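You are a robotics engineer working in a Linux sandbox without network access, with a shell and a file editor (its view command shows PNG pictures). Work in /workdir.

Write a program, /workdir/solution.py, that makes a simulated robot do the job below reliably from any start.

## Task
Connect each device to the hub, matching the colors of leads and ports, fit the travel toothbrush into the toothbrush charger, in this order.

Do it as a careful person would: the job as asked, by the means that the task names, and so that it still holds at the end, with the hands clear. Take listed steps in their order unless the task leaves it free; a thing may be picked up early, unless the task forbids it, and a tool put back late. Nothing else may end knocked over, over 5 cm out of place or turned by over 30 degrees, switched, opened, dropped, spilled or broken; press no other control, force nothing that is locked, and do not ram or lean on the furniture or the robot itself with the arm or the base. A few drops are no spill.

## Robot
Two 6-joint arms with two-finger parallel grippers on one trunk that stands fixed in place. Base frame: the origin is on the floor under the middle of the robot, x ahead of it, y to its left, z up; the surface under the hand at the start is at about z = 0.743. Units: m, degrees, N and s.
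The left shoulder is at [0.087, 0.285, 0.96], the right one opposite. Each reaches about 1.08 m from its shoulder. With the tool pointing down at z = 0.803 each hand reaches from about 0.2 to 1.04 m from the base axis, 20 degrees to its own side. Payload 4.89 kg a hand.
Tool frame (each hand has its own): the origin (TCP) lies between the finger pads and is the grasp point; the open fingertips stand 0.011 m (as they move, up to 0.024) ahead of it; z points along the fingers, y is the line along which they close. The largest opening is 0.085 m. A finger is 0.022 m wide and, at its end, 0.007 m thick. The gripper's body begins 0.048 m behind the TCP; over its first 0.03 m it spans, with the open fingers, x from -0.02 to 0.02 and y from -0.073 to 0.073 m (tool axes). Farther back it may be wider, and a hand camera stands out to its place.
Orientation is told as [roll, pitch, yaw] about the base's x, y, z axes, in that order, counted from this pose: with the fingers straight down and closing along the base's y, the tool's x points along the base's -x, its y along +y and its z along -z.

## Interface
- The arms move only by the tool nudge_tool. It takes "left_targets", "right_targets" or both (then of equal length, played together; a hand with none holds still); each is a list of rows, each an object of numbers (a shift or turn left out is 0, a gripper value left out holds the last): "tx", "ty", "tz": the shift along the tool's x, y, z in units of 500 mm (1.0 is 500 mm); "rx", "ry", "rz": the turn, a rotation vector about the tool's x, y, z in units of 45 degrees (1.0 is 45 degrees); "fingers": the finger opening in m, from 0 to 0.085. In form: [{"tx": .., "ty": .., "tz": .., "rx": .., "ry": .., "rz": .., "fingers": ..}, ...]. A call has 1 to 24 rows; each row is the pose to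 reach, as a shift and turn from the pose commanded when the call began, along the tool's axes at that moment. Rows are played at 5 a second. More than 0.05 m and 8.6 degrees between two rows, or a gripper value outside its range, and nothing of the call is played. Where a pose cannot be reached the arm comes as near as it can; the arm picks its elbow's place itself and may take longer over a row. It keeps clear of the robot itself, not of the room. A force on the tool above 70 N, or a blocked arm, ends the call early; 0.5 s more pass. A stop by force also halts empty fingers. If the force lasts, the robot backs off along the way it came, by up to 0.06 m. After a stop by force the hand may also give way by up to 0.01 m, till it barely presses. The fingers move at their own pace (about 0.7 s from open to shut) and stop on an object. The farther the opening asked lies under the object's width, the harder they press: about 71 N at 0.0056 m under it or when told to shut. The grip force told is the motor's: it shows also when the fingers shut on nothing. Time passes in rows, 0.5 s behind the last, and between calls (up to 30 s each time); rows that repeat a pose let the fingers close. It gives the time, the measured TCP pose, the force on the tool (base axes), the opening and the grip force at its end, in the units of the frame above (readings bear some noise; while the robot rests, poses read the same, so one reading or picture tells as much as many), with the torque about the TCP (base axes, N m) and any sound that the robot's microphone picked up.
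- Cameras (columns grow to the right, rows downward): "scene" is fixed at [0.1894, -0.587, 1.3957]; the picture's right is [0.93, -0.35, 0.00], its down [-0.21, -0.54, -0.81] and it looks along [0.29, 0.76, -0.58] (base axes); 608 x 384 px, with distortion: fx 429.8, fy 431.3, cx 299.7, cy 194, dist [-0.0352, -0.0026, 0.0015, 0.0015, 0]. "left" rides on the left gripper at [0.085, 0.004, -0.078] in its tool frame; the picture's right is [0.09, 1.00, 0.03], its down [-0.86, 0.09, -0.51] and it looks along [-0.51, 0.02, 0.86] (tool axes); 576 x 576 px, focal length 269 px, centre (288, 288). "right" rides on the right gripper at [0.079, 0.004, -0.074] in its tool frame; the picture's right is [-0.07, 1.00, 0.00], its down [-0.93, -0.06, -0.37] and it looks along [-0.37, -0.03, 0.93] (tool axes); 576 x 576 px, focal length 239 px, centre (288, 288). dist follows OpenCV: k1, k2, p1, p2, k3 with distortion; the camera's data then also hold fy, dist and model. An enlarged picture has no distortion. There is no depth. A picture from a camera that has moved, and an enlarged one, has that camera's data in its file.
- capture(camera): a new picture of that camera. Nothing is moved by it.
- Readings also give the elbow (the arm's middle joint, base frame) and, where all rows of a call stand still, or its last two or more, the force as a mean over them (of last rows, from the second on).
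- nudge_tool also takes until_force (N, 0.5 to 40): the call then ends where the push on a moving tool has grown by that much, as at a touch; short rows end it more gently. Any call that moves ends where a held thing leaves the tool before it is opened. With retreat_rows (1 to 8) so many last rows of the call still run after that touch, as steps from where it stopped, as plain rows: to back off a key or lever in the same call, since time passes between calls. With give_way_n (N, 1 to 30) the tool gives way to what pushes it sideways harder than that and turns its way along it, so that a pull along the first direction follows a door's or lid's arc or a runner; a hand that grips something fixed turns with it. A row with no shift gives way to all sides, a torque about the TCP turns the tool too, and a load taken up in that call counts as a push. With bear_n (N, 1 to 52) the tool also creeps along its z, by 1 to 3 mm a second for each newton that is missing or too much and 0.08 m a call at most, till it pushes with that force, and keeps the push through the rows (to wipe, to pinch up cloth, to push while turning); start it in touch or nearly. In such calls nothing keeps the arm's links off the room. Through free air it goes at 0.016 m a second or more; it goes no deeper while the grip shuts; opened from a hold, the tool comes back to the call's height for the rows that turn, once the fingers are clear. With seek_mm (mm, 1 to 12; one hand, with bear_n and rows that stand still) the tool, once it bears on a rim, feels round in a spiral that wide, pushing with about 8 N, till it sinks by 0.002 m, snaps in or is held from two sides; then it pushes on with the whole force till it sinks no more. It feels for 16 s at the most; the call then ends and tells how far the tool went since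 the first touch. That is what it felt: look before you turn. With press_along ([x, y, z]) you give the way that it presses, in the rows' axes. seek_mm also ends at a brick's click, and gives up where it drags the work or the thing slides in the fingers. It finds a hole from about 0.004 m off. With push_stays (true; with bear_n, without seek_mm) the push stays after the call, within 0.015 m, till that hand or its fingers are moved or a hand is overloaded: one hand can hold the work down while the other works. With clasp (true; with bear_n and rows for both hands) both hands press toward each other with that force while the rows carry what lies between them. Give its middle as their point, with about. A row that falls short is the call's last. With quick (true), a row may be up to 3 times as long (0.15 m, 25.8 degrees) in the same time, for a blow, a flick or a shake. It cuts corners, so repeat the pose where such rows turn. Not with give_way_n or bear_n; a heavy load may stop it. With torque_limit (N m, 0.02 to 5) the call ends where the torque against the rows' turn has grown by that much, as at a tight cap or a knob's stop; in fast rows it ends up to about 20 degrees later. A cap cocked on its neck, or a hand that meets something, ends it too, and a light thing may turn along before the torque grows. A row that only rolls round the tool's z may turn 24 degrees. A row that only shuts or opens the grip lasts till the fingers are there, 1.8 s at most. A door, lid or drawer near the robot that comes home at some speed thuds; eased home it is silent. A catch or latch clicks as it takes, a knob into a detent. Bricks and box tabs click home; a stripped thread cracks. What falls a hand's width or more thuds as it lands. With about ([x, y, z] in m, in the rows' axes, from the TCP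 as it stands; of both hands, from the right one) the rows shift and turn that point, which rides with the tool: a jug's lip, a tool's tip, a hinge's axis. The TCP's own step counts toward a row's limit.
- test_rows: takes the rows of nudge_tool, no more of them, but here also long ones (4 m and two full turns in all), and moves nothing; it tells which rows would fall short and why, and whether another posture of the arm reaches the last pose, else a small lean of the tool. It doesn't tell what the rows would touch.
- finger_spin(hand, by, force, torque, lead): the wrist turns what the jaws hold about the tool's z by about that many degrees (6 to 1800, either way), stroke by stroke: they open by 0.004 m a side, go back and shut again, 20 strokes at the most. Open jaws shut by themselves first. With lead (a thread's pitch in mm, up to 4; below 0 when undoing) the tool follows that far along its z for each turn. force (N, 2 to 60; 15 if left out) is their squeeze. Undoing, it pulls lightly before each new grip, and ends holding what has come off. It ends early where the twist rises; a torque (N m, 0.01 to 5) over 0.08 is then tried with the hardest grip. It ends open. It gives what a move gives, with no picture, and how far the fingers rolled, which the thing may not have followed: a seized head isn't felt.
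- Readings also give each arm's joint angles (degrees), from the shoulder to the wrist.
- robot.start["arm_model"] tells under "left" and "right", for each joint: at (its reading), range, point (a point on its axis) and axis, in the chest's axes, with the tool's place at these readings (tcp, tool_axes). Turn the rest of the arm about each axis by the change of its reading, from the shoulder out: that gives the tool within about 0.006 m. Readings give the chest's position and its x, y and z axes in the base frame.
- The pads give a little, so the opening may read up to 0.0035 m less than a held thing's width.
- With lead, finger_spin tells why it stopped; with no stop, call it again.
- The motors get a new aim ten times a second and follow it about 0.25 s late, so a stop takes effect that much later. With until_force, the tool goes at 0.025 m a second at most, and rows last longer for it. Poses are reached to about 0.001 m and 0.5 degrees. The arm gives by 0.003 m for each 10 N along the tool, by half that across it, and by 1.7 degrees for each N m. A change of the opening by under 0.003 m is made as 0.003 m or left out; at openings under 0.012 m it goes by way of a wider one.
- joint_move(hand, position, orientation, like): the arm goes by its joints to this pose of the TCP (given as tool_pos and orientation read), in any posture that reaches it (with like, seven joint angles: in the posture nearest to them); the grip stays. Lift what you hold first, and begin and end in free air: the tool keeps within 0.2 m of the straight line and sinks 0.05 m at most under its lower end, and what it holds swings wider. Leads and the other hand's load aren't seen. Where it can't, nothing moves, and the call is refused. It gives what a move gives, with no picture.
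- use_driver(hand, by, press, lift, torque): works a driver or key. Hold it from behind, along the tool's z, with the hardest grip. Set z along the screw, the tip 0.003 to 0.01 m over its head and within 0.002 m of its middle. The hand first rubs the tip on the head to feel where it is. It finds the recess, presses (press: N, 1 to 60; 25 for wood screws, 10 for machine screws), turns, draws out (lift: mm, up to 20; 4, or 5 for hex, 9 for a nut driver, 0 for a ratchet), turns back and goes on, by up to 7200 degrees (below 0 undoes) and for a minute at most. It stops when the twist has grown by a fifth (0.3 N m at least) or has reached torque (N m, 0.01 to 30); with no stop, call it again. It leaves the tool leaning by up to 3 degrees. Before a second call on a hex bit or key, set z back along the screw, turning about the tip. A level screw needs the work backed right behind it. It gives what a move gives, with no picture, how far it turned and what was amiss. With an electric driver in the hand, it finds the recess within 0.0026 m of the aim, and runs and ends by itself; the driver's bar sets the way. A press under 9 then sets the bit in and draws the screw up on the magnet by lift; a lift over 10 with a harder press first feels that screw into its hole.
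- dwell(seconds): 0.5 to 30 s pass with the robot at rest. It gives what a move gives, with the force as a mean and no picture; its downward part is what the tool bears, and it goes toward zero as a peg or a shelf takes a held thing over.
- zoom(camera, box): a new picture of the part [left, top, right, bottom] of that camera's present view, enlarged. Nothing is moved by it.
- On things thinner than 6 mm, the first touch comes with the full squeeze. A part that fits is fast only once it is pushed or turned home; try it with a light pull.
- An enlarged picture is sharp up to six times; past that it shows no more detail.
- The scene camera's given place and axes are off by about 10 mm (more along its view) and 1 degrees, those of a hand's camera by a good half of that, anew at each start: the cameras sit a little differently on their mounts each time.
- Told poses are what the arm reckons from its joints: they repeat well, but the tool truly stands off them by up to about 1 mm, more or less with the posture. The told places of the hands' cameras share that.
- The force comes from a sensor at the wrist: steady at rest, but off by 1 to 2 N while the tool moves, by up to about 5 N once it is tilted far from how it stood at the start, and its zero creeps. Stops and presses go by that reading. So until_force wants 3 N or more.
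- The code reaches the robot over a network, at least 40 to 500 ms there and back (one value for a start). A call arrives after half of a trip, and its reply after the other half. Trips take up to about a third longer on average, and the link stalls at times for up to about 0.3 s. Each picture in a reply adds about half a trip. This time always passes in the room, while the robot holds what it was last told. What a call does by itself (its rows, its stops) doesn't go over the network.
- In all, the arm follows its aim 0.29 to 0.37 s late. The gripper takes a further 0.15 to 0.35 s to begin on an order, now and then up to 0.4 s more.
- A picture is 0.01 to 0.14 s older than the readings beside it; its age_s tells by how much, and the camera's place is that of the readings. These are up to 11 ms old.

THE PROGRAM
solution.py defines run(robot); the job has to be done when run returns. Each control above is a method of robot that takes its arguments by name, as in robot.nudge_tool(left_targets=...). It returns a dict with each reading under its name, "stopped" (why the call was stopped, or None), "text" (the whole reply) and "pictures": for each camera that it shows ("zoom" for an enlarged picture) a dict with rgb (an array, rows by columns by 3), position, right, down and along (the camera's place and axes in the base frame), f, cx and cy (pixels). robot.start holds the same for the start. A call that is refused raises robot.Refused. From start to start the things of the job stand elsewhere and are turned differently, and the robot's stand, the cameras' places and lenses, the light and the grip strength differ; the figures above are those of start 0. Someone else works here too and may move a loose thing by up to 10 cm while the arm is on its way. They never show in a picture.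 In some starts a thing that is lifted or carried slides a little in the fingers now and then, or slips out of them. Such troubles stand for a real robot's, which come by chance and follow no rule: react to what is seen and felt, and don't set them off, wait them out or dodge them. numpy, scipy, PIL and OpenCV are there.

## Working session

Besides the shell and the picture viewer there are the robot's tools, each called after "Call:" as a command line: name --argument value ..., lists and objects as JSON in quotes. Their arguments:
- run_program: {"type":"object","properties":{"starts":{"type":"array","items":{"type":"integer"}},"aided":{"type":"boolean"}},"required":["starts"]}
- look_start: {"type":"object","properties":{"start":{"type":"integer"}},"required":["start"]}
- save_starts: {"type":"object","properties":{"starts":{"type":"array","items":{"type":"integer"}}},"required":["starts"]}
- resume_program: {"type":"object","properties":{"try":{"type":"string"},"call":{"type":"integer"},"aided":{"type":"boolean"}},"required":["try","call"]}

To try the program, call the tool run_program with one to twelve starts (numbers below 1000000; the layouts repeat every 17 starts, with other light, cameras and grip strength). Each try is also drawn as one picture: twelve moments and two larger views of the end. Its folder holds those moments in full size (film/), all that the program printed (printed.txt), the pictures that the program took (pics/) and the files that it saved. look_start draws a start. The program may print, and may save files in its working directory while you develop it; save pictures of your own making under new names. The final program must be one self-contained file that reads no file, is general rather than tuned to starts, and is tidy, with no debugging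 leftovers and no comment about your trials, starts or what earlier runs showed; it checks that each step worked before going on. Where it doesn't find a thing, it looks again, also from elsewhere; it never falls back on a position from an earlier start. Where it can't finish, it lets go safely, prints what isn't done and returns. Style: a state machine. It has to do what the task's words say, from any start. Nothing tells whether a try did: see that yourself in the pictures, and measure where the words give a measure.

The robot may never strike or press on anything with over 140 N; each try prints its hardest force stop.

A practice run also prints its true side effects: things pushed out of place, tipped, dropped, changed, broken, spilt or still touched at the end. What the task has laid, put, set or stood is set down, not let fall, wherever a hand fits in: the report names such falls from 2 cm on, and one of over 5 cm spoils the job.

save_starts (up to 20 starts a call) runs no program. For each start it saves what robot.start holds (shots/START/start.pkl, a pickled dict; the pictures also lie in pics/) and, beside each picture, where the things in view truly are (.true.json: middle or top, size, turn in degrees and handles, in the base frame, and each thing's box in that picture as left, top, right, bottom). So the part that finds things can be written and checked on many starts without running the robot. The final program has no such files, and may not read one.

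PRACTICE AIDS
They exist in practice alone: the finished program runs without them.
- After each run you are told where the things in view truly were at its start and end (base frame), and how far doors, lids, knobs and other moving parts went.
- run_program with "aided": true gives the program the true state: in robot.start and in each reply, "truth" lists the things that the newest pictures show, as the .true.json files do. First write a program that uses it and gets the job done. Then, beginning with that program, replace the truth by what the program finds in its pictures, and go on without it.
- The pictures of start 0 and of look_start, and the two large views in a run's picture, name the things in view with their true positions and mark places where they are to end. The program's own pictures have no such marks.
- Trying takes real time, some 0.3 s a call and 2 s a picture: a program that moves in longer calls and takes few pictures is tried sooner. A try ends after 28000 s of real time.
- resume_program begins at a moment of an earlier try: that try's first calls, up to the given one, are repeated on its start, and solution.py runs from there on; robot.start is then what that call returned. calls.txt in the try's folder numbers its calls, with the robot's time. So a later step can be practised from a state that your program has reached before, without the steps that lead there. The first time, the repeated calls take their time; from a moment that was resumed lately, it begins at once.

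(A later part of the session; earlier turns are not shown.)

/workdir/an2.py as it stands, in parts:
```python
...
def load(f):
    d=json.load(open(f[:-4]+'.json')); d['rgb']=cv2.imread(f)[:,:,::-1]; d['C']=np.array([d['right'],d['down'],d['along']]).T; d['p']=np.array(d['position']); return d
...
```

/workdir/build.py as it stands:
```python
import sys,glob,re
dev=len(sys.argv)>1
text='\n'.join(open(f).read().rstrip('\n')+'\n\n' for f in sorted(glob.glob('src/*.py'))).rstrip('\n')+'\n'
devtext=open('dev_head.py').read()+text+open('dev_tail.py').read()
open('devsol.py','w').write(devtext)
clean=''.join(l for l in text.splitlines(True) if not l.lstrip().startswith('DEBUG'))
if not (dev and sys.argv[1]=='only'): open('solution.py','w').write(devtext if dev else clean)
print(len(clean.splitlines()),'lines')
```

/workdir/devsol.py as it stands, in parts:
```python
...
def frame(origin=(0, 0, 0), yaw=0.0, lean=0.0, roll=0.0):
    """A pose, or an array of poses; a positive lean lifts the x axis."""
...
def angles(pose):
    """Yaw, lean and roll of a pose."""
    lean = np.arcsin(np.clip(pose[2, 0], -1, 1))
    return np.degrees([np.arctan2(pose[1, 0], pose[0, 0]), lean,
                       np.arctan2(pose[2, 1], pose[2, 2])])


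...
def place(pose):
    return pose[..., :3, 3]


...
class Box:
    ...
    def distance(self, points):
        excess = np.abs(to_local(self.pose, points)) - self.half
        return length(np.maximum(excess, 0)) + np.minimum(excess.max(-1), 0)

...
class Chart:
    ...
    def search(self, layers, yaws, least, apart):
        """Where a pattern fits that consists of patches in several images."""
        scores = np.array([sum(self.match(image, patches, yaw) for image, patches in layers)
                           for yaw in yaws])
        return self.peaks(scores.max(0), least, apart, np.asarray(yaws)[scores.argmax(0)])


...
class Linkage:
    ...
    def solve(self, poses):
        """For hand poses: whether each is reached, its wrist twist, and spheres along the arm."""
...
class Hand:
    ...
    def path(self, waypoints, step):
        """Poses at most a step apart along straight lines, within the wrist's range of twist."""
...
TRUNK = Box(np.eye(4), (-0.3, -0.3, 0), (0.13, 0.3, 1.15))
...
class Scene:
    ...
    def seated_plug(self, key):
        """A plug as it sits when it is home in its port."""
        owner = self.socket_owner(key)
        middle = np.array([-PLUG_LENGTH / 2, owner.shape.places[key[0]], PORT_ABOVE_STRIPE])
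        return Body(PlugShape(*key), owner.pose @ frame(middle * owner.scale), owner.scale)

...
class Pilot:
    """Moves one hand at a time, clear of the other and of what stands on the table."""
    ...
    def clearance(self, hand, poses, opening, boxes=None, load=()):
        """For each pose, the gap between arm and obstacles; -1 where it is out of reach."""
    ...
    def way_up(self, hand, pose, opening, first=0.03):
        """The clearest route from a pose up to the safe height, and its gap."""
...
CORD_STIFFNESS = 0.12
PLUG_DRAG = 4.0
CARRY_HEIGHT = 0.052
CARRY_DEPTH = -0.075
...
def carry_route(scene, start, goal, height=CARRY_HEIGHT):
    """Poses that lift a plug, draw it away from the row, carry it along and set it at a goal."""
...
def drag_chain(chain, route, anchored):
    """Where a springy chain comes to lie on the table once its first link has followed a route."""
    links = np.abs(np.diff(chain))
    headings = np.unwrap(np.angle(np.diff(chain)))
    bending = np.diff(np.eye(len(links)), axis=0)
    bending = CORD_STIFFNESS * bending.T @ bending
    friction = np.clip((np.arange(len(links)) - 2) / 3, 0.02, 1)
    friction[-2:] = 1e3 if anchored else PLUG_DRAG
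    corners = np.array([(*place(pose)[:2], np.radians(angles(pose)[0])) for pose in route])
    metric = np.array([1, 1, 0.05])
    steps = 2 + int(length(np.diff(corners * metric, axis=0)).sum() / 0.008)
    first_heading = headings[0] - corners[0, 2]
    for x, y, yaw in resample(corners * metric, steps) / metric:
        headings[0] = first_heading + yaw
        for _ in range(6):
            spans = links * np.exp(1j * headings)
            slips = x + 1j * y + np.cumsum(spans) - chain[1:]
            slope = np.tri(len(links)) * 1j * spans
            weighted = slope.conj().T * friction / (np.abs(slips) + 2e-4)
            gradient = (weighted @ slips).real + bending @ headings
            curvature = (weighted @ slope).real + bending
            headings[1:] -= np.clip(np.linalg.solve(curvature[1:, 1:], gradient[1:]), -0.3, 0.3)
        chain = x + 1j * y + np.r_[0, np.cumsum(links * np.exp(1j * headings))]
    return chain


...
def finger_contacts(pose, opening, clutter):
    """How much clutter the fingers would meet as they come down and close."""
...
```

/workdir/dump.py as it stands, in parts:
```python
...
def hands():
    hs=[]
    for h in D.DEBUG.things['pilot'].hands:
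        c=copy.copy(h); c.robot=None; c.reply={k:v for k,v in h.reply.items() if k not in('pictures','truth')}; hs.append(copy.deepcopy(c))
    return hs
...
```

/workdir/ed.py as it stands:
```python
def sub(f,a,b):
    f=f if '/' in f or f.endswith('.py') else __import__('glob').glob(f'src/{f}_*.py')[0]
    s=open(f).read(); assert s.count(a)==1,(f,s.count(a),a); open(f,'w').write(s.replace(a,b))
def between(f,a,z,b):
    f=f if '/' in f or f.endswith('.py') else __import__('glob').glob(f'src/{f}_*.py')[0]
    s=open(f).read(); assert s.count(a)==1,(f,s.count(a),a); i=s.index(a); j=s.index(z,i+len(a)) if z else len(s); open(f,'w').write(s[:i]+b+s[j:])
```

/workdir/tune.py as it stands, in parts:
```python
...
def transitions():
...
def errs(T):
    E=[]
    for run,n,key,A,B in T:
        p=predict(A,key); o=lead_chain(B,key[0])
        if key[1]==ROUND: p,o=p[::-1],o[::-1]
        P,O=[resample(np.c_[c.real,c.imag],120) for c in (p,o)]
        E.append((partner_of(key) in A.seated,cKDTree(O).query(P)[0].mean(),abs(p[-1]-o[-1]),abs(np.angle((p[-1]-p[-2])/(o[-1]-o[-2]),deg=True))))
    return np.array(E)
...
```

View /workdir/v/t.png

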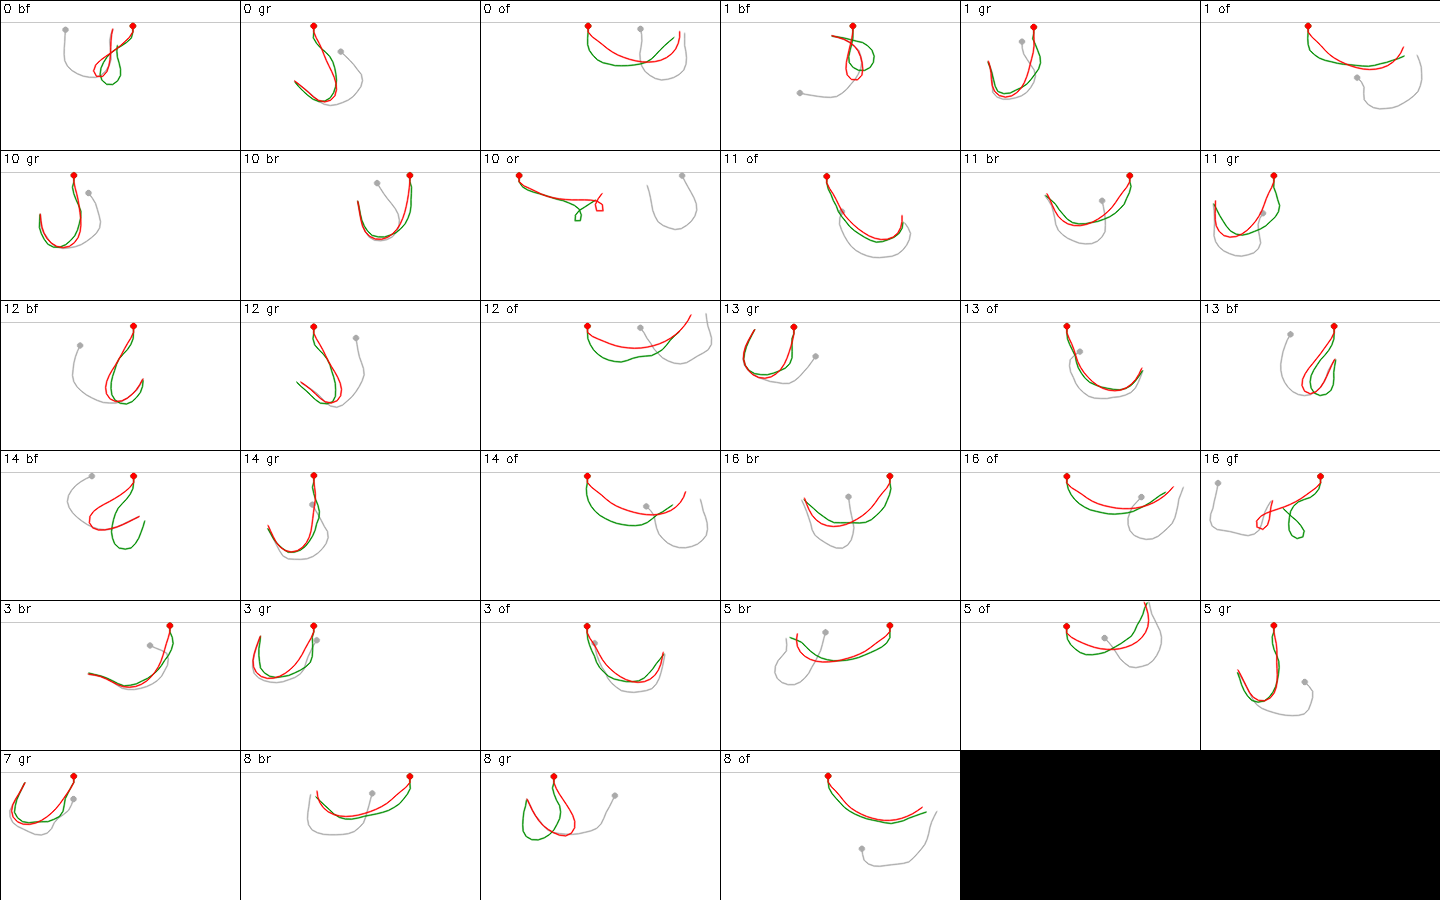

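```bash
cd /workdir && python3 - <<'E'
from ed import *
sub('7','''    bending = CORD_STIFFNESS * bending.T @ bending
    friction = np.clip((np.arange(len(links)) - 2) / 3, 0.02, 1)
''','''    bending[[0, -1]] *= np.sqrt(STRAIN_RELIEF)
    bending = CORD_STIFFNESS * bending.T @ bending
    friction = np.clip((np.arange(len(links)) - LIFTED_LINKS) / 3, 0.02, 1)
''')
sub('7','PLUG_DRAG = 4.0\n','STRAIN_RELIEF = 4.0\nLIFTED_LINKS = 2\nPLUG_DRAG = 4.0\n')
E
python3 build.py only; cat > /tmp/tn.py <<'E'
import sys; sys.path.insert(0,'/workdir')
from tune import *
T=transitions(); R=[]
for st,sr,ll,dr in itertools.product(eval(sys.argv[1]),(4,30),(2,5),(4,10)):
    devsol.CORD_STIFFNESS=st; devsol.PLUG_DRAG=dr; devsol.STRAIN_RELIEF=sr; devsol.LIFTED_LINKS=ll
    E=errs(T); f=E[E[:,0]==0]; a=E[E[:,0]==1]
    R.append((round(f[:,1].mean()*1e3+f[:,2].mean()*1e3+a[:,1].mean()*1e3+0.3*f[:,3].mean(),1),st,sr,ll,dr,np.round(f[:,1:].mean(0)*(1e3,1e3,1),1).tolist(),round(a[:,1].mean()*1e3,1)))
for r in sorted(R)[:5]: print(*r)
E
export OMP_NUM_THREADS=1; python3 /tmp/tn.py 0.06,0.12 & python3 /tmp/tn.py 0.2,0.35; wait; ./lg 014_start10 296 345 'survey|miss|port' | head -30
```

```text
1912 lines
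56.3 0.2 30 5 10 [14.7, 14.2, 15.8] 22.7
57.3 0.2 30 5 4 [14.5, 14.9, 17.1] 22.7
57.7 0.2 30 2 10 [15.2, 16.6, 15.5] 21.2
58.9 0.2 4 5 4 [15.5, 14.8, 17.9] 23.2
59.1 0.2 4 5 10 [15.7, 15.0, 17.7] 23.2
55.8 0.12 30 2 4 [14.0, 14.5, 16.7] 22.4
57.5 0.12 30 2 10 [14.3, 15.8, 16.9] 22.4
59.4 0.12 4 2 4 [15.2, 15.6, 18.6] 23.0
61.3 0.12 4 2 10 [15.5, 16.9, 19.6] 23.0
62.6 0.12 30 5 4 [13.4, 18.8, 19.8] 24.4
[299]    brush <[724.4,-349.2,805.8] [35.8,-0.0,0.0] sc 0.973 sup 0.00>
[308]    brush <[800.6,-218.4,751.4] [131.0,-89.1,111.0] sc 0.974 sup 0.83>
[308]    ends 192.4 -77.43
[308] brush ERR [-1.3,-0.9,0.3] 112
[313] == CHECK_PORTS 
[326] == PICK_BRUSH 
[326] !! SETBACK PICK_BRUSH there is no room for a grip
[332]    brush <[800.3,-218.5,751.0] [104.8,-89.2,85.5] sc 0.978 sup 0.87>
[332]    ends 221.3 -74.96
[332] brush ERR [-1.4,-1.2,0.0] 86
[337] == CHECK_PORTS 
```

```bash
cd /workdir && sed -i 's/^CORD_STIFFNESS = .*/CORD_STIFFNESS = 0.15/; s/^STRAIN_RELIEF = .*/STRAIN_RELIEF = 30.0/; s/^LIFTED_LINKS = .*/LIFTED_LINKS = 3/; s/^PLUG_DRAG = .*/PLUG_DRAG = 6.0/' src/7_plan.py && python3 build.py only && cat > off.py <<'E'
import pickle,glob,numpy as np,devsol
from devsol import *
np.set_printoptions(precision=3,suppress=True,linewidth=160)
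def cases(run):
    for e in pickle.load(open(f'dump/{run}.pkl','rb')):
        if e[0]=='survey':
            p=Pilot.__new__(Pilot); p.scene=e[2]; p.hands=e[3]
        else: yield (p,*e[1:])
def case(run,n): return next(c for c in cases(run) if c[1]==n)
def last(run):
    e=[e for e in pickle.load(open(f'dump/{run}.pkl','rb')) if e[0]=='survey'][-1]
    p=Pilot.__new__(Pilot); p.scene=e[2]; p.hands=e[3]; return p
E
python3 - <<'E'
from off import *
for run,n in (('014_start14',255),('014_start3',145)):
    p,n,key,plug,cl=case(run,n); h=p.hands[0]; print(run,key,len(cl),h.linkage.base,h.linkage.offset,h.linkage.hand_length)
    for lean in (-15,5,15,25,35,45):
        pose=frame(place(plug.pose),angles(plug.pose)[0],lean)@frame(Z*0.024)
        r,tw,arm=h.linkage.solve(pose[None]); d=TRUNK.distance(arm[0])-0.055
        print(lean,r,tw,'trunk',d.min().round(3),d.argmin(),arm[0,d.argmin()],p.clearance(h,pose,0.03),p.way_up(h,pose,0.03)[1].round(3),finger_contacts(pose,0.025,cl))
p,n,key,plug,cl=case('014_start3',145); h=p.hands[0]
rel=frame((-0.0199,0,0.02),0,44.9)
route=[q@rel for q in carry_route(p.scene,plug.pose,p.scene.seated_plug(key).pose)]
P=h.path(route,0.04); r,tw,arm=h.linkage.solve(P); print(p.clearance(h,P,0.012)); d=TRUNK.distance(arm)-0.055; print(d.min(1),d.argmin(1))
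E
```

```text
1912 lines
014_start14 ('green', 'flat') 0 [0.06 0.42 0.96] -0.13398682530702677 0.24203931999999997
-15 [ True] [2.342] trunk 0.115 3 [0.27  0.396 1.036] [0.115] 0.116 0.0
5 [False] [3.596] trunk 0.019 3 [0.19  0.343 1.003] [-1.] -1.0 0.0
15 [False] [4.581] trunk -0.023 3 [0.155 0.321 0.974] [-1.] -1.0 0.0
25 [False] [6.071] trunk -0.053 3 [0.123 0.302 0.939] [-1.] -1.0 0.0
35 [False] [8.541] trunk -0.065 3 [0.097 0.29  0.898] [-1.] -1.0 0.0
45 [False] [12.66] trunk -0.071 3 [0.075 0.284 0.854] [-1.] -1.0 0.0
014_start3 ('orange', 'round') 294 [0.06 0.42 0.96] -0.13398586519192718 0.24202034000000022
-15 [ True] [4.073] trunk 0.123 15 [0.273 0.202 1.257] [0.083] 0.078 6.894502884362817
5 [ True] [4.821] trunk 0.116 14 [0.27  0.2   1.248] [0.111] 0.111 29.0
15 [ True] [5.045] trunk 0.095 3 [ 0.28  -0.008  0.962] [0.095] 0.089 29.0
25 [ True] [5.121] trunk 0.067 3 [0.252 0.016 0.927] [0.067] 0.058 22.00958449342996
35 [ True] [5.005] trunk 0.045 3 [0.23  0.036 0.886] [0.045] 0.032 6.675667455784596
45 [ True] [4.657] trunk 0.028 3 [0.213 0.05  0.84 ] [0.028] 0.012 0.0
[ 0.025  0.026  0.026  0.026  0.026  0.021  0.016  0.011  0.007  0.003 -0.    -0.003 -0.004 -0.005 -0.004 -1.    -1.    -1.    -1.     0.045  0.015  0.015
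  0.01   0.01 ]
[ 0.025  0.026  0.026  0.026  0.026  0.021  0.016  0.011  0.007  0.003 -0.    -0.003 -0.004 -0.005 -0.004 -0.001  0.005  0.017  0.017  0.047  0.078  0.078
  0.078  0.078] [3 3 3 3 3 3 3 3 3 3 3 3 3 3 3 3 3 3 3 3 3 3 3 3]
```

```bash
cd /workdir && cat > stat.py <<'E'
import sys,re,glob,numpy as np
np.set_printoptions(suppress=True,linewidth=150)
for tag in sys.argv[2:]:
    R=[];N=[]
    for f in glob.glob(f'runs/{sys.argv[1]}_*/log.txt'):
        for l in open(f):
            m=re.search(r'\] '+tag+r' \[([^\]]+)\] ylr \[([^\]]+)\] ([\d.e-]+)',l)
            if m: R.append([*eval(m[1]),*eval(m[2]),float(m[3])]); N.append(f.split('/')[1][4:]+l.split()[0])
    R=np.array(R); print(tag,len(R)); print(np.round(np.percentile(R,[0,10,50,90,100],axis=0),2))
    for n,r in zip(N,R):
        if np.abs(r[:3]).max()>2 or np.abs(r[3:6]).max()>4 or r[6]<0.4: print(n,r)
E
mv stat.py st.py; python3 st.py 014 regauge hover; python3 - <<'E'
import cv2,glob,numpy as np
ims=[]
for s in (0,1,3,7,8,11,12,13,16):
    f=sorted(glob.glob(f'/workdir/runs/014_start{s}/film/*'))
    if s==0: print(f[-4:],cv2.imread(f[-1]).shape)
E
```

```text
regauge 86
[[-1.6  -0.8  -2.6  -0.4  -4.7  -0.2   0.25]
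 [-0.7  -0.5  -0.5  -0.2   0.05 -0.1   0.58]
 [ 0.4   0.   -0.   -0.    0.6   0.    0.73]
 [ 1.25  0.3   0.55  0.2   1.65  0.1   0.88]
 [ 1.9   0.6   0.8   0.3   2.4   0.2   0.91]]
start8[233 [-0.7     0.     -2.6    -0.2     2.4     0.1     0.7141]
start7[392 [-0.3    -0.1    -1.7     0.1    -4.7    -0.      0.2458]
hover 99
[[-1.4  -1.1  -2.3  -0.5  -3.6  -0.5   0.55]
 [-0.52 -0.6  -0.4  -0.3  -0.42 -0.2   0.9 ]
 [ 0.1  -0.2   0.   -0.1   0.5   0.    0.97]
 [ 0.7   0.3   0.5   0.1   1.12  0.5   0.98]
 [ 1.5   1.    0.8   0.6   2.    6.9   0.98]]
start3[220 [ 0.8     0.3    -0.2    -0.2     1.1     6.9     0.8996]
start7[302 [-0.3    -0.6    -2.3    -0.2    -3.6     2.      0.7692]
['/workdir/runs/014_start0/film/08_637s.png', '/workdir/runs/014_start0/film/09_747s.png', '/workdir/runs/014_start0/film/10_879s.png', '/workdir/runs/014_start0/film/11_1014s.png'] (400, 640, 3)
```

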